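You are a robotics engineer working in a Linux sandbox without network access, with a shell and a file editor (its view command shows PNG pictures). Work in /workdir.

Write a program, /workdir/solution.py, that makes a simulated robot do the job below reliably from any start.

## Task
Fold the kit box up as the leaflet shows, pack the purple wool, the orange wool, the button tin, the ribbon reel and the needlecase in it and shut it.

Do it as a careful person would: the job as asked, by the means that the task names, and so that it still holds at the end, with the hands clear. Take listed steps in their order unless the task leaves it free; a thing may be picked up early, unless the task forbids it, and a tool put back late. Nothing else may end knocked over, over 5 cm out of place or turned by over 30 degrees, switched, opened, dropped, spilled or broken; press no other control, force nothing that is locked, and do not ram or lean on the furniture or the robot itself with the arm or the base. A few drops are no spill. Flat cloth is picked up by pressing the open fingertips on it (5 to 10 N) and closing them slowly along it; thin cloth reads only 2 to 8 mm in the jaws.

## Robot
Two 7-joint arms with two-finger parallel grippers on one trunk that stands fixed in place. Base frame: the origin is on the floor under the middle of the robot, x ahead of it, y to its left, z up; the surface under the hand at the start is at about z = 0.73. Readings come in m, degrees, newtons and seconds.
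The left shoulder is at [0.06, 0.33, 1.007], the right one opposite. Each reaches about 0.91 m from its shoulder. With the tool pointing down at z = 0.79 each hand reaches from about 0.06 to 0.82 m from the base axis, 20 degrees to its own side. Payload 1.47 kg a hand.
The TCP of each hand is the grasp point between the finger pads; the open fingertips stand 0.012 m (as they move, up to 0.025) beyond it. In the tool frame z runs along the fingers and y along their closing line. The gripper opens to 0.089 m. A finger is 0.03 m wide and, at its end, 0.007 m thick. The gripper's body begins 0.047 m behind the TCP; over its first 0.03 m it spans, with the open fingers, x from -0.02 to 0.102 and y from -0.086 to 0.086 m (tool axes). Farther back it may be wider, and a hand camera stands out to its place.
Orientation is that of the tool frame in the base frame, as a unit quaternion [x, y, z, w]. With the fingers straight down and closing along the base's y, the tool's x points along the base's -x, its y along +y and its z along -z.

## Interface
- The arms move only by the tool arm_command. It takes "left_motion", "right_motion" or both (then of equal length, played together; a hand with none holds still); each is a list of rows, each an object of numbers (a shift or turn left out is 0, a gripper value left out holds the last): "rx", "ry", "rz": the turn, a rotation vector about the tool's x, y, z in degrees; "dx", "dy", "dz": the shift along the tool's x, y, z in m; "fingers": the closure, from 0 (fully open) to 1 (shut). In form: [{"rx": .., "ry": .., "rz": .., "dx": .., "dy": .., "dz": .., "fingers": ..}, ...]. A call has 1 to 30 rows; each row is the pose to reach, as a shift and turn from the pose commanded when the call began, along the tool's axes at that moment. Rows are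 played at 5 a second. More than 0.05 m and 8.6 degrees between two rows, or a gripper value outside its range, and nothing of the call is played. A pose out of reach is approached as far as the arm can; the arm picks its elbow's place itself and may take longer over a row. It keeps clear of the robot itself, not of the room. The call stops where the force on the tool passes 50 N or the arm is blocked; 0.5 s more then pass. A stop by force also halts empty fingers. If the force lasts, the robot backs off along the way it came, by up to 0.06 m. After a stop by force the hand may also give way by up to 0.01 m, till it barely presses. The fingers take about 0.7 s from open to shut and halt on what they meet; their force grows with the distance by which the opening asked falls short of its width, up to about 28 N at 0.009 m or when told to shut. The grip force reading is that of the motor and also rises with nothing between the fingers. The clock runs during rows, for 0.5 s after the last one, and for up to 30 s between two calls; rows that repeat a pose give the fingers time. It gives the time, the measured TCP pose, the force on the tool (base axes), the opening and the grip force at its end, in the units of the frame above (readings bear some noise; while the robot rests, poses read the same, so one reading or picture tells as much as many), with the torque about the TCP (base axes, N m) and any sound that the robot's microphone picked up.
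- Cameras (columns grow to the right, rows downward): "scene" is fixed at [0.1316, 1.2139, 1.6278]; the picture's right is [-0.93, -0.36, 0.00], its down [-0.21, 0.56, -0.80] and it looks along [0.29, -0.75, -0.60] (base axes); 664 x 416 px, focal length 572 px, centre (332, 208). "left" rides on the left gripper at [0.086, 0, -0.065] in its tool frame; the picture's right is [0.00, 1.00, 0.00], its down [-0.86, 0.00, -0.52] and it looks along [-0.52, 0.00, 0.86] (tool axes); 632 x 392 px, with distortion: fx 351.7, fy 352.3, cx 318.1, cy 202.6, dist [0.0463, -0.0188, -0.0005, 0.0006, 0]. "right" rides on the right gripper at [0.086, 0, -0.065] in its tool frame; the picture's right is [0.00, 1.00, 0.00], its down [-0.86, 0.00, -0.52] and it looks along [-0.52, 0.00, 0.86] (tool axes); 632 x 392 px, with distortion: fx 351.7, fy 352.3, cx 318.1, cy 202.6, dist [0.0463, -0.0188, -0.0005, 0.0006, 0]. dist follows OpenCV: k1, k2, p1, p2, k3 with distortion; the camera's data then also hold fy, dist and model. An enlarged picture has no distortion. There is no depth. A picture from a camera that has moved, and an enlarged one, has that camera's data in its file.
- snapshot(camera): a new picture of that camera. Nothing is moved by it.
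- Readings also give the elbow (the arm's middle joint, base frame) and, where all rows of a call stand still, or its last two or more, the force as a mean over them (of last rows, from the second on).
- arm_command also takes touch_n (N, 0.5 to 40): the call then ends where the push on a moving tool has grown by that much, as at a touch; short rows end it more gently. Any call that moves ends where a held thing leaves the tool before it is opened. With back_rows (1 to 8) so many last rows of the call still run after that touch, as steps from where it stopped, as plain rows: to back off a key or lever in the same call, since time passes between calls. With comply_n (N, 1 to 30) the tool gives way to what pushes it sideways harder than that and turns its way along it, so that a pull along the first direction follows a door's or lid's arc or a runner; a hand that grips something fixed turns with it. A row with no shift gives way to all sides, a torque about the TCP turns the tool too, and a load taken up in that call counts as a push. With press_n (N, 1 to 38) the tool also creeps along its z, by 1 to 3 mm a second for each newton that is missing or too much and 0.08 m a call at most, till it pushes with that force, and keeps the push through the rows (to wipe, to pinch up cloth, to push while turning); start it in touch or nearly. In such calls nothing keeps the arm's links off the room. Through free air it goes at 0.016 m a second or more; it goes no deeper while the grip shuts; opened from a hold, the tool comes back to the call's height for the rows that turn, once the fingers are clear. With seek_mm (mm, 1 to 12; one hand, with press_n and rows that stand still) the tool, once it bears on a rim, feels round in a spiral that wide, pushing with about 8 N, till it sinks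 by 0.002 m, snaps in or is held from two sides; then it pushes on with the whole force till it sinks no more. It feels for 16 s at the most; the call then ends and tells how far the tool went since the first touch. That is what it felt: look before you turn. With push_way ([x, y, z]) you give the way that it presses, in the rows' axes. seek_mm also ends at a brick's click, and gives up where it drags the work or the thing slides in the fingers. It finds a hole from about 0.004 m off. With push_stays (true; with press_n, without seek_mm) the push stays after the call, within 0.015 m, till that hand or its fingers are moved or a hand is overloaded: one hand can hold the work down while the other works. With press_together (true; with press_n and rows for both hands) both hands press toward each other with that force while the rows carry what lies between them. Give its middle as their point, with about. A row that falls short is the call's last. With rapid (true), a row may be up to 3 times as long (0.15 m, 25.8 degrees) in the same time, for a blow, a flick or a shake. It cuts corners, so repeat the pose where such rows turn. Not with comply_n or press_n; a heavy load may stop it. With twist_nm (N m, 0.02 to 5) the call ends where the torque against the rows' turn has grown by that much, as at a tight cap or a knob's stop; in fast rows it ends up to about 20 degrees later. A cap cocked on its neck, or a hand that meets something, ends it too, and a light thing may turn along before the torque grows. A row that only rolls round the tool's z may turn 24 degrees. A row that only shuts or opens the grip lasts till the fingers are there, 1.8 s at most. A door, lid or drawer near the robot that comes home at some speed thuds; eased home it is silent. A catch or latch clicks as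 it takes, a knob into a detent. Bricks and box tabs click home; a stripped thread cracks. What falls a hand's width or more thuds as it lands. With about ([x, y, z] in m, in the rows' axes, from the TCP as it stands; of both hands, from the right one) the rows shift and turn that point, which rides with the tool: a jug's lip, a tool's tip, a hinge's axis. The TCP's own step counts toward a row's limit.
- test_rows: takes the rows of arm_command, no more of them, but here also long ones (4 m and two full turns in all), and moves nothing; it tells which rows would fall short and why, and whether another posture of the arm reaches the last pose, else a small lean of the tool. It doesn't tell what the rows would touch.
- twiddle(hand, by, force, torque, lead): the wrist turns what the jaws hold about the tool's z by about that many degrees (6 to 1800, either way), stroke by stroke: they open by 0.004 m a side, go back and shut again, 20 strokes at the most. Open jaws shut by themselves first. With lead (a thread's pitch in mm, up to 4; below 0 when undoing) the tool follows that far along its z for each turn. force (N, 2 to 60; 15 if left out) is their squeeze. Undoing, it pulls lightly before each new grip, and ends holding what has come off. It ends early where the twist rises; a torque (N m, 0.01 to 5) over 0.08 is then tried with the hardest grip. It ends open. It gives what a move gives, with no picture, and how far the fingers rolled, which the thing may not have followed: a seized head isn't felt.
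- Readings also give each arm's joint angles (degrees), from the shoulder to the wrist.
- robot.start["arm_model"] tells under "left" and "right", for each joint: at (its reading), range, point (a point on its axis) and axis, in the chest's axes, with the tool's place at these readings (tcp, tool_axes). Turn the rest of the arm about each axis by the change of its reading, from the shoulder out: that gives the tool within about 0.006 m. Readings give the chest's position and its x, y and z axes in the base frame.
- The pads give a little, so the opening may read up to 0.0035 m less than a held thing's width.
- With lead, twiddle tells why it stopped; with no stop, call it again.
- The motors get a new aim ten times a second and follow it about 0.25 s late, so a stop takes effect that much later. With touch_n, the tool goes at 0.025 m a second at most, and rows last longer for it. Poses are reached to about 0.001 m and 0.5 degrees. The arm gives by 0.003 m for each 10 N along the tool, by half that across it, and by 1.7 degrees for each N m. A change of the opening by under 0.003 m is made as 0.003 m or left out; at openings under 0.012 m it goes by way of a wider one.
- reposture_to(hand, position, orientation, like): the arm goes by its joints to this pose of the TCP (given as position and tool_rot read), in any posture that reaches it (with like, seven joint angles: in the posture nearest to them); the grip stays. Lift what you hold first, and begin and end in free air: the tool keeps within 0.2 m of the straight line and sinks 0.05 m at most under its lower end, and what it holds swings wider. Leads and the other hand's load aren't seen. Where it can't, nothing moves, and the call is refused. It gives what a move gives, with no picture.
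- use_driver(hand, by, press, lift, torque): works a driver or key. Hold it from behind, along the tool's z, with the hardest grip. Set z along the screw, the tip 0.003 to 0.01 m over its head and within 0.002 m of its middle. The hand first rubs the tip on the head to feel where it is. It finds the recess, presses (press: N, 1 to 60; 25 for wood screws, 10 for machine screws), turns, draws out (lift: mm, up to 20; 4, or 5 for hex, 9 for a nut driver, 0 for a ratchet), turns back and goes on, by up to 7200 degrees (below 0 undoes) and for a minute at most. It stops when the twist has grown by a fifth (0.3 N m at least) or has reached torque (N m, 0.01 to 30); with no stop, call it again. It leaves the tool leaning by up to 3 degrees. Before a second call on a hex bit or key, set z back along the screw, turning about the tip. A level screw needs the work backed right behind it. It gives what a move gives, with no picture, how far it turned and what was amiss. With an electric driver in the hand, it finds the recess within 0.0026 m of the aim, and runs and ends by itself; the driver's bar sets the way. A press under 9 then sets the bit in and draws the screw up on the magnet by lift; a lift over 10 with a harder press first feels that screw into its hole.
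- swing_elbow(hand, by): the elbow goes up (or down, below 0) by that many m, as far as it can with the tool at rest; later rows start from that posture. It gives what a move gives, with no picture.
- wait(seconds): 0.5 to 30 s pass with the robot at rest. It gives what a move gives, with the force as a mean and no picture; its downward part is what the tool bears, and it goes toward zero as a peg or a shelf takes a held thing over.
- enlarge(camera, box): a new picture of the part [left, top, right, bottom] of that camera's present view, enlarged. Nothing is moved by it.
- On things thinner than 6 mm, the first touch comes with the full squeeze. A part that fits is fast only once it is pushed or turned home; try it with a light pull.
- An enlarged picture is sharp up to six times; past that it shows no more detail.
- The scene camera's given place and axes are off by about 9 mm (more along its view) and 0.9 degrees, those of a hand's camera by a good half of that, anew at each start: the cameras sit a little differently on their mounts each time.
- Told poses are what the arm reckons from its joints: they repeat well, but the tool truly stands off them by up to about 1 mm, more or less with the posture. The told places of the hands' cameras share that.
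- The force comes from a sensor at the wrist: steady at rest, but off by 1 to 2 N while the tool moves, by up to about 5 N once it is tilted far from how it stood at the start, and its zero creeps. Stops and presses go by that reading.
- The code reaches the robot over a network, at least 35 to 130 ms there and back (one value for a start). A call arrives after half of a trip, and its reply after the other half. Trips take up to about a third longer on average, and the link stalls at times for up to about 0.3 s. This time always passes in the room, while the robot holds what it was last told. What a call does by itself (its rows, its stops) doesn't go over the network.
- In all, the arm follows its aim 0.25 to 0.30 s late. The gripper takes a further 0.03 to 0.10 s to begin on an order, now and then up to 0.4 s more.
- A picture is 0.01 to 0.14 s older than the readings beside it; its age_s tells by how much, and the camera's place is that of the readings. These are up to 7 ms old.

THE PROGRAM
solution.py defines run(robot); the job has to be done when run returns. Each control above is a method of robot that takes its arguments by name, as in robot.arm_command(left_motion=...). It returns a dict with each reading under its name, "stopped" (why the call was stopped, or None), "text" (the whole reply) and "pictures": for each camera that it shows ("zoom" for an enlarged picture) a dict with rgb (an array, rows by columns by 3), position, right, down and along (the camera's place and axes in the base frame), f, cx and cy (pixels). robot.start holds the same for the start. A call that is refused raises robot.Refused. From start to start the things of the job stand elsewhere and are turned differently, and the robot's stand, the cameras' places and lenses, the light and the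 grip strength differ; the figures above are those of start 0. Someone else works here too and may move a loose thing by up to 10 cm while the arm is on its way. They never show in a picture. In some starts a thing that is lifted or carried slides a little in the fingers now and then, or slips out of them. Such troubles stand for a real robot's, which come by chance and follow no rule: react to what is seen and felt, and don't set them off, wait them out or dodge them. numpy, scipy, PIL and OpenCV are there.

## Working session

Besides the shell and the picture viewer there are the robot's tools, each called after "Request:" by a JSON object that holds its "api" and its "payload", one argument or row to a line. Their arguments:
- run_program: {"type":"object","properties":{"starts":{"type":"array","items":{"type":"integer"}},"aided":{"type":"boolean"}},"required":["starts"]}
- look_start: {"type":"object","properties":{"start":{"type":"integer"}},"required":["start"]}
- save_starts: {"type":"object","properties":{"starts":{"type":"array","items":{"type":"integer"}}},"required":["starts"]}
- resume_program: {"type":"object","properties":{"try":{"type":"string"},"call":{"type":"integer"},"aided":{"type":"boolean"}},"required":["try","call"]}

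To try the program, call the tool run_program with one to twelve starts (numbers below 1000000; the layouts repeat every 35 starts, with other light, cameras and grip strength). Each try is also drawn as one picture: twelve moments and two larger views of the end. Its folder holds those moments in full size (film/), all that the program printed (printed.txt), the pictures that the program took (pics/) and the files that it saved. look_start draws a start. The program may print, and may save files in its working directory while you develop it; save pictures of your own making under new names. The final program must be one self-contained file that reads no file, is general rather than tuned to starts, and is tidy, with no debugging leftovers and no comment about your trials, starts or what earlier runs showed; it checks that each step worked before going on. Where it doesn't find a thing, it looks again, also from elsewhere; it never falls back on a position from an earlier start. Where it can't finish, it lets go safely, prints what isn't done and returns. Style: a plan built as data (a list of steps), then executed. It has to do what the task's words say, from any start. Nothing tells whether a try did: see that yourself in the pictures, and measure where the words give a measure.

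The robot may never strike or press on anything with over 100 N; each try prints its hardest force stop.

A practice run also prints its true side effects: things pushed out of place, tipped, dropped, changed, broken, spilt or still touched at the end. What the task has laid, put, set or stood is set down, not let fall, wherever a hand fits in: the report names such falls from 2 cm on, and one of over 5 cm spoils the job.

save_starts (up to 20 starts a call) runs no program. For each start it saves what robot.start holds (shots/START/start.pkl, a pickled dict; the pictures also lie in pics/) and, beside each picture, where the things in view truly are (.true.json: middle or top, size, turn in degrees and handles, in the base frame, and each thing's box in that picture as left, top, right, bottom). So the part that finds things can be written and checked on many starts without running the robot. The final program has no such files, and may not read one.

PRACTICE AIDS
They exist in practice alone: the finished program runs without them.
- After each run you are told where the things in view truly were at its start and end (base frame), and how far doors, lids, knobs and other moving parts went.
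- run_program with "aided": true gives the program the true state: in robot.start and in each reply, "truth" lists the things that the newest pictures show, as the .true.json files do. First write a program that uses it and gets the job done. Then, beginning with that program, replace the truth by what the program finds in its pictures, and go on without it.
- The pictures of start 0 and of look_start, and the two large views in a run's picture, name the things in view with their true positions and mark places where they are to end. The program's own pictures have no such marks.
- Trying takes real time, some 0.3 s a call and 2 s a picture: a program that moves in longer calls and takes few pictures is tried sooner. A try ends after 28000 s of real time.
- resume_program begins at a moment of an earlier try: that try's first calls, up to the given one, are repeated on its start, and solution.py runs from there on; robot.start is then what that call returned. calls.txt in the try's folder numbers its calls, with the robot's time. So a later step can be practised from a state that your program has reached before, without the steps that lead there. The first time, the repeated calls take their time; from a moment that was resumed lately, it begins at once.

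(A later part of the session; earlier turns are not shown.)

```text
truly, at the end (base frame, m): kit box middle [0.475, 0.177, 0.731], turned 0.0 degrees; purple wool middle [0.438, -0.097, 0.739], turned -56.0 degrees; kit box inside top [0.475, 0.178, 0.733], turned 0.0 degrees; orange wool middle [0.527, -0.099, 0.739], turned 6.0 degrees; ribbon reel middle [0.751, -0.004, 0.738], turned 85.0 degrees; needlecase middle [0.605, -0.153, 0.738], turned -25.0 degrees; kit box inner wall middle [0.474, 0.09, 0.789], turned to 69.0 degrees (shut 90.0, open 0.0); kit box wall top middle [0.474, 0.07, 0.774], turned to 29.8 degrees (shut 90.0, open 0.0); kit box front wall middle [0.474, 0.085, 0.751], turned to 52.3 degrees (shut 90.0, open 0.0); kit box right front ear middle [0.541, 0.102, 0.755], turned to 88.6 degrees (shut 90.0, open 0.0); kit box left front ear middle [0.408, 0.103, 0.755], turned to 88.6 degrees (shut 90.0, open 0.0); kit box right side middle [0.57, 0.176, 0.756], turned to 91.8 degrees (shut 90.0, open 0.0); kit box left side middle [0.379, 0.177, 0.756], turned to 91.8 degrees (shut 90.0, open 0.0); kit box back wall middle [0.475, 0.278, 0.732], turned to 0.0 degrees (shut 90.0, open 0.0); kit box right back ear middle [0.589, 0.27, 0.757], turned to -41.0 degrees (shut 90.0, open 0.0); kit box left back ear middle [0.362, 0.272, 0.757], turned to -39.2 degrees (shut 90.0, open 0.0)
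truly, parts that move: kit box back wall turns from 90 (shut) to 0 (open) degrees: -0 at the start, -0 to 1.4 on the way, 0 at the end; kit box left back ear turns from 90 (shut) to 0 (open) degrees: 0 at the start, -76.9 to 0.1 on the way, -39.2 at the end; kit box lid turns from 90 (shut) to 0 (open) degrees: 0 at the start, -0.3 to 0 on the way, -0.3 at the end; kit box left lid wing turns from 90 (shut) to 0 (open) degrees: 0 at the start, 0 to 0 on the way, 0 at the end; kit box left side turns from 90 (shut) to 0 (open) degrees: 0 at the start, 0 to 160.5 on the way, 91.8 at the end; kit box right back ear turns from 90 (shut) to 0 (open) degrees: 0 at the start, -78.4 to 0.1 on the way, -41 at the end; kit box right lid wing turns from 90 (shut) to 0 (open) degrees: 0 at the start, 0 to 0 on the way, 0 at the end; kit box right side turns from 90 (shut) to 0 (open) degrees: 0 at the start, 0 to 160.9 on the way, 91.8 at the end
roll the front wall over and lock it: the tabs have not clicked home
roll the front wall over and lock it: the tabs have not clicked home
roll the front wall over and lock it: the tabs have not clicked home
roll the front wall over and lock it: the tabs have not clicked home
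roll the front wall over and lock it: stopped in row 6 (right hand): the force on the tool passed its limit at 53 N (the readings are from after the stop); the commanded pose is now the measured one
Not done: roll the front wall over and lock it; turn in the right back ear; turn in the left back ear; raise the back wall; lay the lid back; fold the right wing; fold the left wing; fold the flap; stand the lid up again; pack the purple wool; pack the orange wool; pack the button tin; pack the ribbon reel; pack the needlecase; see that all is packed; shut the lid; take the hands clear

start 6879: the program ran to its end; ended at 1071 s after 597 calls; force stops 1, the hardest at 50 N; side effects: none; picture: runs/089_start6879/film.png
truly, at the start (base frame, m): kit box middle [0.526, 0.259, 0.731], turned 8.0 degrees; purple wool middle [0.467, -0.004, 0.739], turned 75.0 degrees; kit box inside top [0.526, 0.26, 0.733], turned 8.0 degrees; orange wool middle [0.84, 0.013, 0.739], turned 111.0 degrees; button tin middle [0.598, -0.074, 0.739], turned -17.0 degrees; ribbon reel middle [0.805, -0.08, 0.738], turned -172.0 degrees; needlecase middle [0.491, -0.108, 0.738], turned 74.0 degrees; kit box left side middle [0.406, 0.242, 0.731], turned to 0.0 degrees (shut 90.0, open 0.0); kit box left front ear middle [0.421, 0.141, 0.731], turned to -0.0 degrees (shut 90.0, open 0.0); kit box front wall middle [0.54, 0.158, 0.731], turned to -0.0 degrees (shut 90.0, open 0.0); kit box wall top middle [0.544, 0.131, 0.731], turned to -0.0 degrees (shut 90.0, open 0.0); kit box left back ear middle [0.393, 0.342, 0.731], turned to 0.0 degrees (shut 90.0, open 0.0); kit box inner wall middle [0.548, 0.104, 0.731], turned to -0.0 degrees (shut 90.0, open 0.0);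 kit box back wall middle [0.512, 0.359, 0.731], turned to -0.0 degrees (shut 90.0, open 0.0); kit box right side middle [0.646, 0.275, 0.731], turned to 0.0 degrees (shut 90.0, open 0.0); kit box right front ear middle [0.66, 0.174, 0.731], turned to -0.0 degrees (shut 90.0, open 0.0)
truly, at the end (base frame, m): kit box middle [0.473, 0.166, 0.731], turned -3.0 degrees; kit box inside top [0.473, 0.167, 0.733], turned -3.0 degrees; orange wool middle [0.48, 0.139, 0.742], turned 87.0 degrees; button tin middle [0.5, 0.204, 0.742], turned -138.0 degrees; ribbon reel middle [0.434, 0.205, 0.741], turned 77.0 degrees; needlecase middle [0.529, 0.144, 0.741], turned -93.0 degrees; kit box left back ear middle [0.408, 0.243, 0.756], turned to 89.4 degrees (shut 90.0, open 0.0); kit box back wall middle [0.477, 0.243, 0.756], turned to 87.4 degrees (shut 90.0, open 0.0); kit box left lid wing middle [0.381, 0.175, 0.761], turned to 89.3 degrees (shut 90.0, open 0.0); kit box lid middle [0.473, 0.173, 0.78], turned to 93.1 degrees (shut 90.0, open 0.0); kit box right back ear middle [0.546, 0.235, 0.756], turned to 89.4 degrees (shut 90.0, open 0.0); kit box left side middle [0.376, 0.171, 0.756], turned to 89.7 degrees (shut 90.0, open 0.0); kit box wall top middle [0.469, 0.092, 0.781], turned to 88.8 degrees (shut 90.0, open 0.0); kit box front wall middle [0.469, 0.089, 0.756], turned to 89.4 degrees (shut 90.0, open 0.0); kit box left front ear middle [0.401, 0.096, 0.756], turned to 89.6 degrees (shut 90.0, open 0.0); kit box inner wall middle [0.469, 0.096, 0.757], turned to 90.3 degrees (shut 90.0, open 0.0)
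truly, parts that move: kit box left side turns from 90 (shut) to 0 (open) degrees: 0 at the start, 0 to 160.9 on the way, 89.7 at the end; kit box left front ear turns from 90 (shut) to 0 (open) degrees: -0 at the start, -78.5 to 151.4 on the way, 89.6 at the end; kit box front wall turns from 90 (shut) to 0 (open) degrees: -0 at the start, -0 to 90.6 on the way, 89.4 at the end; kit box wall top turns from 90 (shut) to 0 (open) degrees: -0 at the start, -0.1 to 98.4 on the way, 88.8 at the end; kit box left back ear turns from 90 (shut) to 0 (open) degrees: 0 at the start, -78.4 to 149.7 on the way, 89.4 at the end; kit box inner wall turns from 90 (shut) to 0 (open) degrees: -0 at the start, -0 to 108.9 on the way, 90.3 at the end; kit box back wall turns from 90 (shut) to 0 (open) degrees: -0 at the start, -0 to 90.5 on the way, 87.4 at the end; kit box right side turns from 90 (shut) to 0 (open) degrees: 0 at the start, 0 to 160.9 on the way, 89.9 at the end
raise the right side: stopped in row 3 (right hand): the force on the tool passed its limit at 50 N (the readings are from after the stop) (hand on the other arm); the commanded pose is now the measured one
fold the left wing: the crease stands at 0 degrees
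pack the ribbon reel: the ribbon reel found no rest
pack the ribbon reel: the ribbon reel found no rest
pack the ribbon reel: the ribbon reel found no rest
The box is folded, packed and shut.

start 7266: the program ran to its end; ended at 858 s after 480 calls; force stops 0; side effects: none; picture: runs/089_start7266/film.png
truly, at the start (base frame, m): kit box middle [0.438, 0.22, 0.731], turned 23.0 degrees; purple wool middle [0.813, 0.007, 0.739], turned 151.0 degrees; kit box inside top [0.437, 0.222, 0.733], turned 23.0 degrees; orange wool middle [0.668, -0.006, 0.739], turned 2.0 degrees; button tin middle [0.696, -0.1, 0.739], turned -149.0 degrees; ribbon reel middle [0.6, -0.14, 0.738], turned -32.0 degrees; needlecase middle [0.492, -0.137, 0.738], turned -3.0 degrees; kit box inner wall middle [0.498, 0.076, 0.731], turned to -0.0 degrees (shut 90.0, open 0.0); kit box left front ear middle [0.366, 0.079, 0.731], turned to -0.0 degrees (shut 90.0, open 0.0); kit box wall top middle [0.488, 0.101, 0.731], turned to -0.0 degrees (shut 90.0, open 0.0); kit box back wall middle [0.399, 0.313, 0.731], turned to -0.0 degrees (shut 90.0, open 0.0); kit box left side middle [0.326, 0.173, 0.731], turned to 0.0 degrees (shut 90.0, open 0.0); kit box front wall middle [0.477, 0.127, 0.731], turned to -0.0 degrees (shut 90.0, open 0.0); kit box left back ear middle [0.287, 0.266, 0.731], turned to 0.0 degrees (shut 90.0, open 0.0); kit box right side middle [0.55, 0.267, 0.731], turned to 0.0 degrees (shut 90.0, open 0.0); kit box right back ear middle [0.511, 0.36, 0.731], turned to 0.0 degrees (shut 90.0, open 0.0)
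truly, at the end (base frame, m): kit box middle [0.469, 0.169, 0.731], turned -4.0 degrees; purple wool middle [0.421, 0.144, 0.742], turned 86.0 degrees; kit box inside top [0.469, 0.171, 0.733], turned -4.0 degrees; button tin middle [0.497, 0.208, 0.742], turned 95.0 degrees; kit box left back ear middle [0.405, 0.247, 0.756], turned to 89.4 degrees (shut 90.0, open 0.0); kit box back wall middle [0.474, 0.247, 0.756], turned to 87.5 degrees (shut 90.0, open 0.0); kit box left lid wing middle [0.378, 0.179, 0.76], turned to 89.5 degrees (shut 90.0, open 0.0); kit box lid middle [0.47, 0.176, 0.779], turned to 93.8 degrees (shut 90.0, open 0.0); kit box right back ear middle [0.543, 0.238, 0.756], turned to 89.4 degrees (shut 90.0, open 0.0); kit box left side middle [0.373, 0.175, 0.756], turned to 90.2 degrees (shut 90.0, open 0.0); kit box wall top middle [0.465, 0.096, 0.78], turned to 91.7 degrees (shut 90.0, open 0.0); kit box front wall middle [0.465, 0.092, 0.756], turned to 89.4 degrees (shut 90.0, open 0.0); kit box left front ear middle [0.398, 0.1, 0.756], turned to 89.6 degrees (shut 90.0, open 0.0); kit box inner wall middle [0.465, 0.1, 0.756], turned to 87.4 degrees (shut 90.0, open 0.0); kit box lid flap middle [0.465, 0.104, 0.757], turned to 85.9 degrees (shut 90.0, open 0.0); kit box right lid wing middle [0.562, 0.168, 0.76], turned to 89.4 degrees (shut 90.0, open 0.0)
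truly, parts that move: kit box inner wall turns from 90 (shut) to 0 (open) degrees: -0 at the start, -0 to 109.1 on the way, 87.4 at the end; kit box left front ear turns from 90 (shut) to 0 (open) degrees: -0 at the start, -77 to 150.2 on the way, 89.6 at the end; kit box wall top turns from 90 (shut) to 0 (open) degrees: -0 at the start, -0.1 to 98.4 on the way, 91.7 at the end; kit box back wall turns from 90 (shut) to 0 (open) degrees: -0 at the start, -0.1 to 90.5 on the way, 87.5 at the end; kit box left side turns from 90 (shut) to 0 (open) degrees: 0 at the start, 0 to 160.5 on the way, 90.2 at the end; kit box front wall turns from 90 (shut) to 0 (open) degrees: -0 at the start, -0 to 90.6 on the way, 89.4 at the end; kit box left back ear turns from 90 (shut) to 0 (open) degrees: 0 at the start, -77 to 152.6 on the way, 89.4 at the end; kit box right side turns from 90 (shut) to 0 (open) degrees: 0 at the start, 0 to 161 on the way, 89.5 at the end
make room for folding: not found: button tin
make room for folding: not found: button tin
pack the button tin: not found: button tin
The box is folded, packed and shut.

start 7652: the program ran to its end; ended at 620 s after 348 calls; force stops 0; side effects: none; picture: runs/089_start7652/film.png
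truly, at the start (base frame, m): kit box middle [0.61, 0.131, 0.731], turned -2.0 degrees; purple wool middle [0.822, -0.216, 0.739], turned 102.0 degrees; kit box inside top [0.61, 0.133, 0.733], turned -2.0 degrees; orange wool middle [0.523, -0.156, 0.739], turned -173.0 degrees; button tin middle [0.607, -0.154, 0.739], turned -57.0 degrees; ribbon reel middle [0.639, -0.255, 0.738], turned 100.0 degrees; needlecase middle [0.425, -0.055, 0.738], turned -155.0 degrees; kit box left side middle [0.489, 0.136, 0.731], turned to 0.0 degrees (shut 90.0, open 0.0); kit box left front ear middle [0.485, 0.033, 0.731], turned to -0.0 degrees (shut 90.0, open 0.0); kit box left back ear middle [0.493, 0.236, 0.731], turned to 0.0 degrees (shut 90.0, open 0.0); kit box front wall middle [0.606, 0.03, 0.731], turned to -0.0 degrees (shut 90.0, open 0.0); kit box wall top middle [0.605, 0.002, 0.731], turned to -0.0 degrees (shut 90.0, open 0.0); kit box inner wall middle [0.604, -0.026, 0.731], turned to -0.0 degrees (shut 90.0, open 0.0); kit box left lid wing middle [0.508, 0.335, 0.731], turned to 0.0 degrees (shut 90.0, open 0.0); kit box back wall middle [0.614, 0.232, 0.731], turned to -0.0 degrees (shut 90.0, open 0.0)
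truly, at the end (base frame, m): kit box middle [0.468, 0.172, 0.731], turned -2.0 degrees; kit box inside top [0.468, 0.174, 0.733], turned -2.0 degrees; orange wool middle [0.523, -0.156, 0.739], turned -173.0 degrees; button tin middle [0.607, -0.154, 0.739], turned -57.0 degrees; needlecase middle [0.425, -0.111, 0.738], turned -161.0 degrees; kit box inner wall middle [0.465, 0.086, 0.788], turned to 70.5 degrees (shut 90.0, open 0.0); kit box wall top middle [0.464, 0.065, 0.774], turned to 29.6 degrees (shut 90.0, open 0.0); kit box front wall middle [0.465, 0.08, 0.751], turned to 51.9 degrees (shut 90.0, open 0.0); kit box right front ear middle [0.532, 0.096, 0.755], turned to 88.6 degrees (shut 90.0, open 0.0); kit box left front ear middle [0.399, 0.1, 0.755], turned to 88.6 degrees (shut 90.0, open 0.0); kit box right side middle [0.563, 0.169, 0.756], turned to 91.9 degrees (shut 90.0, open 0.0); kit box left side middle [0.372, 0.175, 0.756], turned to 91.9 degrees (shut 90.0, open 0.0); kit box back wall middle [0.471, 0.273, 0.732], turned to 0.0 degrees (shut 90.0, open 0.0); kit box right back ear middle [0.584, 0.263, 0.757], turned to -41.4 degrees (shut 90.0, open 0.0); kit box left back ear middle [0.357, 0.27, 0.757], turned to -39.5 degrees (shut 90.0, open 0.0); kit box lid middle [0.474, 0.369, 0.732], turned to -0.0 degrees (shut 90.0, open 0.0)
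truly, parts that move: kit box left side turns from 90 (shut) to 0 (open) degrees: 0 at the start, 0 to 160.6 on the way, 91.9 at the end; kit box left front ear turns from 90 (shut) to 0 (open) degrees: -0 at the start, -77.3 to 152.3 on the way, 88.6 at the end; kit box left back ear turns from 90 (shut) to 0 (open) degrees: 0 at the start, -77.2 to 0.1 on the way, -39.5 at the end; kit box front wall turns from 90 (shut) to 0 (open) degrees: -0 at the start, -0.3 to 91 on the way, 51.9 at the end; kit box wall top turns from 90 (shut) to 0 (open) degrees: -0 at the start, -0 to 98.4 on the way, 29.6 at the end; kit box inner wall turns from 90 (shut) to 0 (open) degrees: -0 at the start, -0 to 118.8 on the way, 70.5 at the end; kit box left lid wing turns from 90 (shut) to 0 (open) degrees: 0 at the start, 0 to 0.4 on the way, 0.4 at the end; kit box back wall turns from 90 (shut) to 0 (open) degrees: -0 at the start, -0 to 1.5 on the way, 0 at the end
roll the front wall over and lock it: the tabs have not clicked home
roll the front wall over and lock it: the tabs have not clicked home
roll the front wall over and lock it: the tabs have not clicked home
roll the front wall over and lock it: the tabs have not clicked home
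roll the front wall over and lock it: the tabs have not clicked home
Not done: roll the front wall over and lock it; turn in the right back ear; turn in the left back ear; raise the back wall; lay the lid back; fold the right wing; fold the left wing; fold the flap; stand the lid up again; pack the purple wool; pack the orange wool; pack the button tin; pack the ribbon reel; pack the needlecase; see that all is packed; shut the lid; take the hands clear

start 8038: the program ran to its end; ended at 839 s after 449 calls; force stops 0; side effects: none; picture: runs/089_start8038/film.png
truly, at the start (base frame, m): kit box middle [0.534, 0.175, 0.731], turned 84.0 degrees; purple wool middle [0.835, -0.176, 0.739], turned -121.0 degrees; kit box inside top [0.533, 0.175, 0.733], turned 84.0 degrees; orange wool middle [0.488, -0.121, 0.739], turned -104.0 degrees; button tin middle [0.749, -0.19, 0.739], turned -71.0 degrees; ribbon reel middle [0.672, -0.156, 0.738], turned 100.0 degrees; needlecase middle [0.583, -0.132, 0.738], turned -132.0 degrees; kit box back wall middle [0.434, 0.186, 0.731], turned to -0.0 degrees (shut 90.0, open 0.0); kit box left back ear middle [0.421, 0.066, 0.731], turned to 0.0 degrees (shut 90.0, open 0.0); kit box left side middle [0.521, 0.054, 0.731], turned to 0.0 degrees (shut 90.0, open 0.0); kit box lid middle [0.338, 0.196, 0.731], turned to 0.0 degrees (shut 90.0, open 0.0); kit box left lid wing middle [0.323, 0.087, 0.731], turned to 0.0 degrees (shut 90.0, open 0.0); kit box right back ear middle [0.447, 0.306, 0.731], turned to 0.0 degrees (shut 90.0, open 0.0); kit box front wall middle [0.635, 0.164, 0.731], turned to -0.0 degrees (shut 90.0, open 0.0); kit box right side middle [0.547, 0.295, 0.731], turned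 to 0.0 degrees (shut 90.0, open 0.0); kit box left front ear middle [0.623, 0.043, 0.731], turned to -0.0 degrees (shut 90.0, open 0.0)
truly, at the end (base frame, m): kit box middle [0.473, 0.165, 0.731], turned -5.0 degrees; kit box inside top [0.473, 0.167, 0.733], turned -5.0 degrees; kit box left back ear middle [0.41, 0.244, 0.756], turned to 89.4 degrees (shut 90.0, open 0.0); kit box back wall middle [0.479, 0.243, 0.756], turned to 87.4 degrees (shut 90.0, open 0.0); kit box left lid wing middle [0.381, 0.177, 0.761], turned to 89.3 degrees (shut 90.0, open 0.0); kit box lid middle [0.473, 0.172, 0.78], turned to 92.9 degrees (shut 90.0, open 0.0); kit box left side middle [0.377, 0.173, 0.756], turned to 90.2 degrees (shut 90.0, open 0.0); kit box right back ear middle [0.547, 0.233, 0.756], turned to 89.5 degrees (shut 90.0, open 0.0); kit box wall top middle [0.467, 0.092, 0.781], turned to 89.1 degrees (shut 90.0, open 0.0); kit box front wall middle [0.467, 0.089, 0.756], turned to 89.4 degrees (shut 90.0, open 0.0); kit box left front ear middle [0.4, 0.097, 0.756], turned to 89.6 degrees (shut 90.0, open 0.0); kit box inner wall middle [0.467, 0.096, 0.757], turned to 90.0 degrees (shut 90.0, open 0.0); kit box lid flap middle [0.468, 0.1, 0.76], turned to 86.8 degrees (shut 90.0, open 0.0); kit box right front ear middle [0.534, 0.087, 0.756], turned to 89.6 degrees (shut 90.0, open 0.0); kit box right lid wing middle [0.565, 0.162, 0.761], turned to 89.3 degrees (shut 90.0, open 0.0); kit box right side middle [0.569, 0.158, 0.756], turned to 90.4 degrees (shut 90.0, open 0.0)
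truly, parts that move: kit box back wall turns from 90 (shut) to 0 (open) degrees: -0 at the start, -0 to 90.5 on the way, 87.4 at the end; kit box left back ear turns from 90 (shut) to 0 (open) degrees: 0 at the start, -77 to 150.7 on the way, 89.4 at the end; kit box left side turns from 90 (shut) to 0 (open) degrees: 0 at the start, 0 to 160.5 on the way, 90.2 at the end; kit box lid turns from 90 (shut) to 0 (open) degrees: 0 at the start, -2.7 to 92.9 on the way, 92.9 at the end; kit box left lid wing turns from 90 (shut) to 0 (open) degrees: 0 at the start, 0 to 172 on the way, 89.3 at the end; kit box right back ear turns from 90 (shut) to 0 (open) degrees: 0 at the start, -78.9 to 152.1 on the way, 89.5 at the end; kit box front wall turns from 90 (shut) to 0 (open) degrees: -0 at the start, -0 to 90.7 on the way, 89.4 at the end; kit box right side turns from 90 (shut) to 0 (open) degrees: 0 at the start, -0.1 to 161.1 on the way, 90.4 at the end
The box is folded, packed and shut.
```

```bash
cd /workdir; ls; diff src_081/5_fold.py src/5_fold.py | head -200; wc -l src/*
```

```text
__pycache__
build.py
dev.py
e.py
e1.py
e2.py
e3.py
ed.py
fin.py
geo.py
last.sh
lay.py
lf.sh
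lg.sh
lib0.py
lib1.py
lib2.py
lk.sh
mk.sh
mock.py
mock2.py
mont.py
nf.py
pics
rect.py
rf.sh
runs
scan.py
sh_t.py
shots
solution.py
src
src_060
src_067
src_070
src_081
src_089
start0
tr.sh
vt.py
vt2.py
vt3.py
x.py
xl.sh
xs.sh
111,113c111,113
<     job.arms.go('right', crease.pad(14, 76, 70, 20), crease.pad(-2, 72, 60, 15), step=8, dwell=4)
<     job.arms.go('right', crease.pad(20, 80, 50, 15), crease.pad(50, 80, 50, 20), crease.pad(80, 95, 50, 20), step=12)
<     job.folds.update(front=35, top=18, inner=13)
---
>     job.arms.go('right', crease.pad(16, 84, 50, 15), crease.pad(0, 90, 35, 12), step=8, dwell=4)
>     job.arms.go('right', crease.pad(20, 92, 30, 12), crease.pad(60, 105, 30, 20), step=12)
>     job.folds.update(front=36, top=16, inner=12)
118,120c118,124
< def lock_front(job):
<     """Rolls the inner wall down with one finger while the other backs the front wall, and clicks its tabs home.
<     The finger first presses close to the wall's top, so that the outer of the two creases there gives first."""
---
> def astride_front(job, v, height, opening):
>     return pose(job.box, (0, v, height), tool(0), opening)
> 
> 
> def roll_inner_wall(job):
>     """Rolls the inner wall down with one finger while the other backs the front wall.  The finger first presses
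>     close to the wall's top, so that the outer of the two creases there gives first."""
126,128d129
<     def astride(v, height, opening):
<         return pose(job.box, (0, v, height), tool(0), opening)
< 
135,139c136,149
<     arms.go('right', astride(-64, 20, 30), astride(-63.5, 3, 31), step=4, dwell=2)
<     for place in ((-65, 3, 22), (-67, 4, 0), (-70, 7, 0), (-73, 10, 0), (-72.5, 5, 12)):
<         arms.go('right', astride(*place), step=3, dwell=3)
<     arms.go('right', astride(-72.5, 12, 30), astride(-73, 65, 30), astride(-73, 62, 0), dwell=2)
<     arms.go('right', astride(-73, 56, 0), step=3)
---
>     arms.go('right', astride_front(job, -64, 20, 30), astride_front(job, -63.5, 3, 31), step=4, dwell=2)
> 
> 
> def seat_tabs(job, *squeeze):
>     """Squeezes the two walls together along a way of (v, height, opening), which brings the tabs over their slots,
>     and presses them home from above."""
>     def astride(*places):
>         return [astride_front(job, *place) for place in places]
> 
>     arms = job.arms
>     for target in astride(*squeeze):
>         arms.go('right', target, step=3, dwell=3)
>     arms.go('right', *astride((-72, 12, 30), (-72.5, 65, 30), (-72.5, 62, 0)), dwell=2)
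>     arms.go('right', *astride((-72.5, 56, 0)), step=3)
141a152,160
>     arms.go('right', *astride((-72.5, 65, 0), (-72, 65, 30)), dwell=2)
> 
> 
> def lock_front(job):
>     arms = job.arms
>     roll_inner_wall(job)
>     seat_tabs(job, (-65, 3, 22), (-67, 4, 0), (-70, 7, 0), (-72.5, 10, 0), (-72, 5, 12))
>     if arms.clicks < 2 and not arms.go('right', astride_front(job, -72, 5, 30), step=5, touch=4):
>         seat_tabs(job, (-72, 5, 0), (-72, 8, 0), (-72, 8, 12))
288c307
<     """Whether the lid lies level in a new picture, with the table showing behind the box as it does in front."""
---
>     """Whether the lid lies level in a new picture and hides all that is packed."""
292,293c311,312
<         behind, in_front = (warmth_at(shot, job.box.out((0, v, 0))) for v in (165, -125))
<         return behind < in_front + 0.11 and likeliest_fold(shot, job.box, job.folds, 'lid') >= 80
---
>         showing = sum(packed(job, name, shot) for name in THINGS)
>         return showing < 2 and likeliest_fold(shot, job.box, job.folds, 'lid') >= 80
  137 src/1_model.py
  217 src/2_vision.py
  171 src/3_arms.py
  425 src/4_job.py
  383 src/5_fold.py
 1333 total
```

```bash
cd /workdir; cat src/5_fold.py
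```

```text
# ---------------------------------------------------------------- folding

BACK_CREASE, FRONT_EDGE = (76.5, CARD / 2), (-79, 0)
SPRUNG = {'back': 52, 'lid': 50, 'flap': 45}


class Crease:
    """Poses in the plane square to a crease: so far out from it and so far up."""

    def __init__(self, box, name, width, camera, opening):
        self.box, self.width, self.camera, self.opening = box, width, camera, opening
        self.root, self.outward = (vec(*pair, 0) for pair in PANELS[name][1:3])

    def pad(self, out, up, opening=None, lean=0.0, side=1):
        """Puts the pad of the outer finger there, or with side -1 that of the inner one."""
        opening = opening or self.opening
        return pose(self.box, self.root + self.outward * out + UP * up, tool(self.camera, *self.outward[:2] * lean),
                    opening, self.outward * side, (0, opening / 2))

    def behind(self, angle, lean=0.0):
        """The outer pad on the back of the panel as it stands at that angle."""
        out = 0.75 * self.width
        return self.pad(out * cos(angle) + 1.5 * sin(angle), 1.5 + out * sin(angle) - 1.5 * cos(angle), lean=lean)


def catch_edge(arms, hand, crease, sink):
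    """Slides a finger over the table till its pad presses on the edge of a flat panel.  Gives how far out and up
    of their reckoned places the edge and the table were felt, or None if the finger has slipped over the edge."""
    def pad(out, up):
        return crease.pad(crease.width + out, up, lean=3)

    outward = crease.box.rot.apply(crease.outward)
    if not arms.go(hand, pad(7, -5), step=3, touch=2):
        raise Trouble('the table is not where it should be')
    table = arms.aim[hand].position[2] - pad(7, 0).position[2]
    # The arm gives upward when it pulls toward its shoulder, and downward when it pushes away from it.
    level = table - 2.0 - 0.9 * cos(bearing(outward) - bearing(pad(0, 0).position - SHOULDER[hand]))
    arms.go(hand, pad(6, table - sink), pad(-1, table - sink), pad(-1, table - sink), pad(-1.5, level), step=4)
    for _ in range(4):
        arms.press(hand, -outward, 11, 6)
        felt, force = (arms.measured(hand).position - pad(-3, level).position) @ outward, arms.force(hand)
        arms.aim[hand] = pad(felt - 5, level)
        if felt < -5:
            arms.go(hand, pad(felt, 7), pad(7, 7), step=10)
            return None
        if force @ outward > 8 and force[2] < 4:
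            break
        level += 0.25 * max(force[2] - 2, 0)
        arms.go(hand, pad(felt - 5, level))
    return felt, level


def lift_edge(job, hand, crease, way):
    """Lifts the edge of a panel by the friction of a finger's pad, along a way of (out, up, lean).  If the edge is
    not felt on the table it may stand up already, and the finger takes the same way under it."""
    job.arms.travel(hand, crease.pad(crease.width + 7, 7, lean=3))
    catches = (catch_edge(job.arms, hand, crease, sink) for sink in (0.5, 1.2, 2.0))
    felt, level = next(filter(None, catches), (0, 3))
    job.arms.go(hand, *(crease.pad(out + felt, up + level, lean=lean) for out, up, lean in way), step=10)


def arc(crease):
    """The way of a stiff panel's edge, closing in a little to keep the finger pressing on it."""
    closing = 1.5 + 1.5 * crease.outward[0]
    radii = {angle: crease.width - 5 - closing * min(angle / 20, 1) for angle in (2, 4.5, 8, 12, 16, *range(20, 66, 5))}
    return [(radius * cos(angle), radius * sin(angle), min(3 + angle, 10)) for angle, radius in radii.items()]


def bend_over(job, hand, crease, angle, lean=0.0, force=None):
    """Bends a lifted panel over so far that it springs back to where it belongs."""
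    arms = job.arms
    arms.go(hand, *(crease.behind(a, lean) for a in np.linspace(90, angle, 9)), step=7, dwell=1)
    if force:
        arms.press(hand, crease.box.rot.apply(DOWN - 0.3 * crease.outward), force, 26)
    arms.go(hand, *(crease.behind(a, lean) for a in np.linspace(angle, 80, 6)[1:]),
            crease.pad(20, 45, lean=lean), crease.pad(20, 85, lean=lean), dwell=1)
    arms.sync(hand)


def raise_side(job, side):
    crease = Crease(job.box, ('side', side), 48.5, 90, 80)
    lift_edge(job, 'left', crease, arc(crease))
    bend_over(job, 'left', crease, 160, force=31)
    job.folds.update({('side', side): 90, ('ear', side, 1): -37, ('ear', side, -1): -37})
    require(job, ('side', side), 75)


def turn_ear(job, side, end):
    """Sweeps an ear inward with the shut fingertips, well past square."""
    def tips(*places):
        return [pose(job.box, (side * u, end * (73.3 + beyond), height), tool(0, side * lean, 30 * end), 0,
                     (0, -end, 0), (0, 7)) for u, beyond, lean, height in places]

    arms, hand = job.arms, other(job.hold.hand)
    arms.travel(hand, *tips((165, 26, 8, 14)))
    arms.go(hand, *tips((135, 38, 8, 14), (100, 42, 8, 14), (77, 34, 8, 14)), step=14)
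    arms.go(hand, *tips((58, 15, 2, 14), (53, -3, -3, 14), (53, -28, -8, 14), (62, -37, -8, 14)), step=12, dwell=16)
    arms.go(hand, *tips((50, -25, -8, 14), (50, -3, -3, 14), (50, 22, 0, 14), (50, 22, 0, 85)), step=20)
    job.folds['ear', side, end] = 86
    require(job, ('ear', side, end), 20)


def raise_front(job):
    """Scoops the front wall up by its far edge and pushes it against the ears; it springs back half way."""
    crease = Crease(job.box, 'front', 102, 0, 80)
    lift_edge(job, 'right', crease, [
        (97, 1.5, 8), (97, 3, 14), (97, 4.5, 21), (96.7, 7, 29), (96.5, 10, 37), (95, 18, 45), (90, 28, 45),
        (80, 36, 45), (68, 44, 45), (55, 53, 45), (42, 63, 40), (30, 73, 30)])
    job.arms.go('right', crease.pad(16, 84, 50, 15), crease.pad(0, 90, 35, 12), step=8, dwell=4)
    job.arms.go('right', crease.pad(20, 92, 30, 12), crease.pad(60, 105, 30, 20), step=12)
    job.folds.update(front=36, top=16, inner=12)
    job.arms.rise('right', 170)
    require(job, 'front', 22)


def astride_front(job, v, height, opening):
    return pose(job.box, (0, v, height), tool(0), opening)


def roll_inner_wall(job):
    """Rolls the inner wall down with one finger while the other backs the front wall.  The finger first presses
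    close to the wall's top, so that the outer of the two creases there gives first."""
    arms, crease = job.arms, Crease(job.box, 'front', 102, 0, 45)

    def tip(out, up, lean=45, opening=None):
        return crease.pad(out, up, opening, lean, -1)

    arms.travel('right', tip(85, 56), 170)
    arms.go('right', tip(42, 58), tip(15, 66), tip(-4, 66), step=12)
    for out, up in ((-9, 61), (-11, 56), (-12.5, 51)):
        arms.go('right', tip(out, up, 42), step=2, dwell=1)
    for out, up, lean in ((-17, 47, 32), (-23, 42, 24), (-25, 36, 16), (-22, 26.5, 8), (-16, 18, 3)):
        arms.go('right', tip(out, up, lean, (1.5 - out) / cos(lean)), step=4, turn=4, dwell=1)
    arms.go('right', astride_front(job, -64, 20, 30), astride_front(job, -63.5, 3, 31), step=4, dwell=2)


def seat_tabs(job, *squeeze):
    """Squeezes the two walls together along a way of (v, height, opening), which brings the tabs over their slots,
    and presses them home from above."""
    def astride(*places):
        return [astride_front(job, *place) for place in places]

    arms = job.arms
    for target in astride(*squeeze):
        arms.go('right', target, step=3, dwell=3)
    arms.go('right', *astride((-72, 12, 30), (-72.5, 65, 30), (-72.5, 62, 0)), dwell=2)
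    arms.go('right', *astride((-72.5, 56, 0)), step=3)
    arms.press('right', DOWN, 22, 12)
    arms.sync('right')
    arms.go('right', *astride((-72.5, 65, 0), (-72, 65, 30)), dwell=2)


def lock_front(job):
    arms = job.arms
    roll_inner_wall(job)
    seat_tabs(job, (-65, 3, 22), (-67, 4, 0), (-70, 7, 0), (-72.5, 10, 0), (-72, 5, 12))
    if arms.clicks < 2 and not arms.go('right', astride_front(job, -72, 5, 30), step=5, touch=4):
        seat_tabs(job, (-72, 5, 0), (-72, 8, 0), (-72, 8, 12))
    arms.rise('right', 130)
    if arms.clicks < 2:
        raise Trouble('the tabs have not clicked home')
    job.folds.update({name: 90 for name in ('front', 'top', 'inner', ('side', 1), ('side', -1), ('ear', 1, -1),
                                            ('ear', -1, -1))})


def tipped(box, start, pivot, angle):
    """A pose turned about a line along u through the pivot (v, z), so that what lies behind the pivot rises."""
    turn, centre = Rotation.from_rotvec(box.rot.apply((angle, 0, 0)), degrees=True), box.out((0, *pivot))
    return Pose(centre + turn.apply(start.position - centre), turn * start.rot, start.opening)


def raise_back(job):
    """The right hand tilts the tray so that the left one can take the lid by its end and stand the back wall up."""
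    arms, box, level, begin = job.arms, job.box, job.arms.aim['right'], job.folds.get('back', 0)
    tilts = np.linspace(max(35 - begin, 0), 0, 8)

    def on_lid(angle, tilt=0, opening=0, v=250):
        flat = pose(box, (0, v, CARD / 2), tool(0, 0, 90), opening)
        return tipped(box, tipped(box, flat, BACK_CREASE, angle), FRONT_EDGE, tilt)

    arms.travel('left', on_lid(begin - 3, tilts[0], 70, 345), 230)
    arms.go('right', *(tipped(box, level, FRONT_EDGE, tilt) for tilt in tilts[::-1]), dwell=2)
    arms.go('left', on_lid(begin - 3, tilts[0], 70), dwell=1)
    arms.go('left', on_lid(begin - 3, tilts[0]), dwell=2)
    if not 1 < arms.opening('left') < 6:
        arms.go('left', on_lid(begin, tilts[0], 70), on_lid(begin, tilts[0], 70, 345))
        arms.go('right', *(tipped(box, level, FRONT_EDGE, tilt) for tilt in tilts), dwell=1)
        raise Trouble('the lid is not in the grip')
    arms.move(left=[on_lid(35 - tilt, tilt) for tilt in tilts],
              right=[tipped(box, level, FRONT_EDGE, tilt) for tilt in tilts], dwell=1)
    arms.go('left', *map(on_lid, range(40, 96, 5)), dwell=2)
    arms.go('left', *map(on_lid, range(90, 34, -5)), *[on_lid(35, 0, 70)] * 3, on_lid(35, 0, 70, 345), dwell=1)
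    job.folds['back'] = 35
    require(job, 'back', 15)


def lay_lid_back(job):
    """Presses the sprung lid down on the table, where its wings and flap can be creased."""
    def on_lid(angle):
        return pose(job.box, (0, 76.5 + 150 * cos(angle) - CARD * sin(angle), CARD + 150 * sin(angle)),
                    tool(90, 0, 25), 0, DOWN, (15, 6))

    job.arms.travel('left', on_lid(50), 200)
    job.arms.go('left', *map(on_lid, range(45, -1, -5)), dwell=20)
    job.arms.go('left', *map(on_lid, range(5, 41, 5)))
    job.folds['back'] = 10
    require(job, 'back', -10, 25)


def fold_wing(job, side):
    crease = Crease(job.box, ('wing', side), 41, 90, 80)
    lift_edge(job, 'left', crease, arc(crease))
    bend_over(job, 'left', crease, 184)
    job.folds['wing', side] = 90
    require(job, ('wing', side), 78)


def fold_flap(job):
    crease = Crease(job.box, 'flap', 40.3, 0, 80)
    lift_edge(job, 'left', crease, arc(crease))
    bend_over(job, 'left', Crease(job.box, 'flap', 40.3, 0, 30), 118, lean=15)
    job.folds['flap'] = 54
    require(job, 'flap', 30)


def stand_lid_up(job):
    """Takes the lid by a wing and stands it up again; it springs back half way."""
    def on_wing(angle, opening, back=0):
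        rot = tool(-90, 0, 50 - angle)
        point = vec(92, 76.5 + 125 * cos(angle) - 20 * sin(angle), 1.5 + 125 * sin(angle) + 20 * cos(angle))
        return pose(job.box, point - rot.apply(UP * back), rot, opening)

    arms = job.arms
    arms.travel('left', on_wing(0, 36, 150))
    arms.go('left', on_wing(0, 36))
    arms.go('left', on_wing(0, 0), dwell=1)
    if not 1 < arms.opening('left') < 6:
        raise Trouble('the wing is not in the grip')
    arms.go('left', *(on_wing(angle, 0) for angle in (*range(6, 91, 6), 94)), dwell=14)
    arms.go('left', *(on_wing(angle, 0) for angle in range(86, 49, -6)), dwell=1)
    arms.go('left', on_wing(50, 30), on_wing(50, 30), on_wing(50, 30, 120), dwell=1)
    job.folds['back'] = 39
    require(job, 'back', 22)


def shut(job):
    """The left hand pushes the lid over and holds it while the right one tucks its flap in behind the front wall."""
    arms = job.arms
    look_at_box(job)
    box = job.box

    def behind_lid(back, lid, out, lean, opening=0):
        angle = back + lid
        point = (0, 76.5 + 49.1 * cos(back) + out * cos(angle) + 1.5 * sin(angle),
                 1.5 + 49.1 * sin(back) + out * sin(angle) - 1.5 * cos(angle))
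        touching = 7 if angle + lean < 180 else 0 if opening else -7
        return pose(box, point, tool(0, 0, lean), opening, (0, -1, 0), (0, opening / 2 + touching))

    def astride(ajar, opening=80, back=0):
        lean = ajar + np.degrees(np.arcsin((11.7 * cos(ajar) - 2 * sin(ajar)) / opening))
        point = (0, 78.5 + back, 40.4 - min(back / 3, 10))
        return pose(box, point, tool(0, 0, lean), opening, (0, 1, 0), (0, opening / 2))

    def in_front(v, height, lean):
        return pose(box, (0, v, height), tool(-90, 0, -lean), 0, (0, 1, 0), (15, 7))

    def on_flap(ajar, flap, deeper, lean):
        angle = flap - ajar
        return in_front(76.5 - 143.1 * cos(ajar) - 26 * cos(angle) - 1.5 * sin(angle) + deeper,
                        50.6 + 143.1 * sin(ajar) - 26 * sin(angle) + 1.5 * cos(angle), lean)

    if job.folds.get('lid', 0) > 20:
        way = [astride(37, 86, back) for back in (170, 110, 80, 50, 25, 0)]
    else:
        way = [pose(box, (0, v, height), tool(0, 0, 50)) for v, height in ((320, 70), (300, 45))]
        way += [behind_lid(back, 0, 120, 50) for back in range(20, 91, 10)]
        way += [behind_lid(90, *at) for at in ((10, 100, 50), (22, 85, 48), (35, 80, 45), (48, 80, 36))]
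    arms.travel('left', way[0], 230)
    pin(job, 'right', pose(box, (0, -77.5, 52), tool(-90, 0, -20), 0, (0, 1, 0), (9, 0)), 18)
    arms.go('left', *way[1:], step=20, dwell=1)
    if not way[-1].opening:
        arms.go('left', *(behind_lid(90, *at) for at in ((48, 80, 32, 30), (52, 80, 30, 60), (58, 80, 27, 86))),
                dwell=1)
    arms.go('left', astride(30, 86), astride(30), step=6, turn=3, dwell=1)
    job.folds.update(SPRUNG)
    unpin(job, 'right')
    arms.go('right', raised(arms.aim['right'], 3), in_front(-112, 62, 20), in_front(-112, 125, 12),
            on_flap(30, 35, 0, 8))
    arms.move(left=[astride(24)], right=[on_flap(24, 45, 0, 8)], step=6, dwell=1)
    arms.go('right', *(on_flap(24, *at) for at in ((60, 0, 8), (75, 1, 6), (90, 3, 4), (105, 5, 2), (114, 7, 1))),
            step=3, dwell=1)
    arms.move(left=[astride(ajar) for ajar in (20, 16, 12)],
              right=[on_flap(ajar, 90 + ajar, 7, 1) for ajar in (20, 16, 12)], step=2, dwell=1)
    arms.go('right', in_front(-80, 60, 1), in_front(-110, 90, 10), step=8)
    arms.go('left', astride(6), astride(-1), step=4, turn=1.5, dwell=10)
    arms.go('left', astride(4), astride(10, 88), step=4, turn=2, dwell=1)
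    arms.rise('left', 130)
    arms.travel('left', PARKED['left'])
    if not is_shut(job):
        job.folds.update(SPRUNG)
        raise Trouble('the lid has not stayed shut')


def is_shut(job):
    """Whether the lid lies level in a new picture and hides all that is packed."""
    job.folds.update(back=90, lid=90, flap=90)
    with suppress(Trouble):
        shot = look_at_box(job)
        showing = sum(packed(job, name, shot) for name in THINGS)
        return showing < 2 and likeliest_fold(shot, job.box, job.folds, 'lid') >= 80
    return False


def park(job):
    for hand in HANDS:
        job.arms.travel(hand, PARKED[hand])


# ---------------------------------------------------------------- the plan

Step = namedtuple('Step', 'what hold action arguments', defaults=[()])
SIDES = (('right', 1), ('left', -1))
PLAN = [
    Step('find the flat box', None, find_blank),
    Step('measure the blank where it lies', None, calibrate, [FIRST_VIEWS]),
    Step('make room for folding', None, make_room),
    Step('lay the blank square', None, square_blank),
    Step('measure the blank at the work place', None, calibrate, [FULL_VIEWS]),
    *(Step(f'raise the {name} side', BASE_BY_RIGHT, raise_side, [side]) for name, side in SIDES),
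    *(Step(f'turn in the {name} front ear', BASE_BY_LEFT, turn_ear, [side, -1]) for name, side in SIDES),
    Step('raise the front wall', BASE_BY_LEFT, raise_front),
    Step('roll the front wall over and lock it', BASE_BY_LEFT, lock_front),
    *(Step(f'turn in the {name} back ear', FRONT_WALL, turn_ear, [side, 1]) for name, side in SIDES),
    Step('raise the back wall', FRONT_WALL, raise_back),
    Step('lay the lid back', FRONT_WALL, lay_lid_back),
    *(Step(f'fold the {name} wing', LID, fold_wing, [side]) for name, side in SIDES),
    Step('fold the flap', LID, fold_flap),
    Step('stand the lid up again', TRAY, stand_lid_up),
    *(Step(f'pack the {name}', None, pack, [name]) for name in THINGS),
    Step('see that all is packed', None, check_contents),
    Step('shut the lid', None, shut),
    Step('take the hands clear', None, park),
]
ATTEMPTS = 5


def let_go(job):
    """Sets down what is carried and brings both hands up clear of the box, the steadying one last."""
    arms = job.arms
    if job.carried:
        with suppress(Trouble):
            put_back(job)
        job.carried = None
    for hand in HANDS if job.hold and job.hold.hand == 'right' else HANDS[::-1]:
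        with suppress(Trouble):
            if job.hold and hand == job.hold.hand:
                take_hold(job, None)
            arms.sync(hand)
            arms.fingers(hand, min(max(arms.aim[hand].opening, arms.opening(hand) + 10), WIDEST))
            arms.rise(hand, 200)


def carry_out(job, step):
    for _ in range(ATTEMPTS):
        try:
            take_hold(job, step.hold)
            step.action(job, *step.arguments)
            return True
        except Trouble as trouble:
            print(f'{step.what}: {trouble}')
            let_go(job)
    return False


def run(robot):
    job = Job(robot)
    for number, step in enumerate(PLAN):
        if not carry_out(job, step):
            print('Not done:', '; '.join(step.what for step in PLAN[number:]))
            return
    print('The box is folded, packed and shut.')
```

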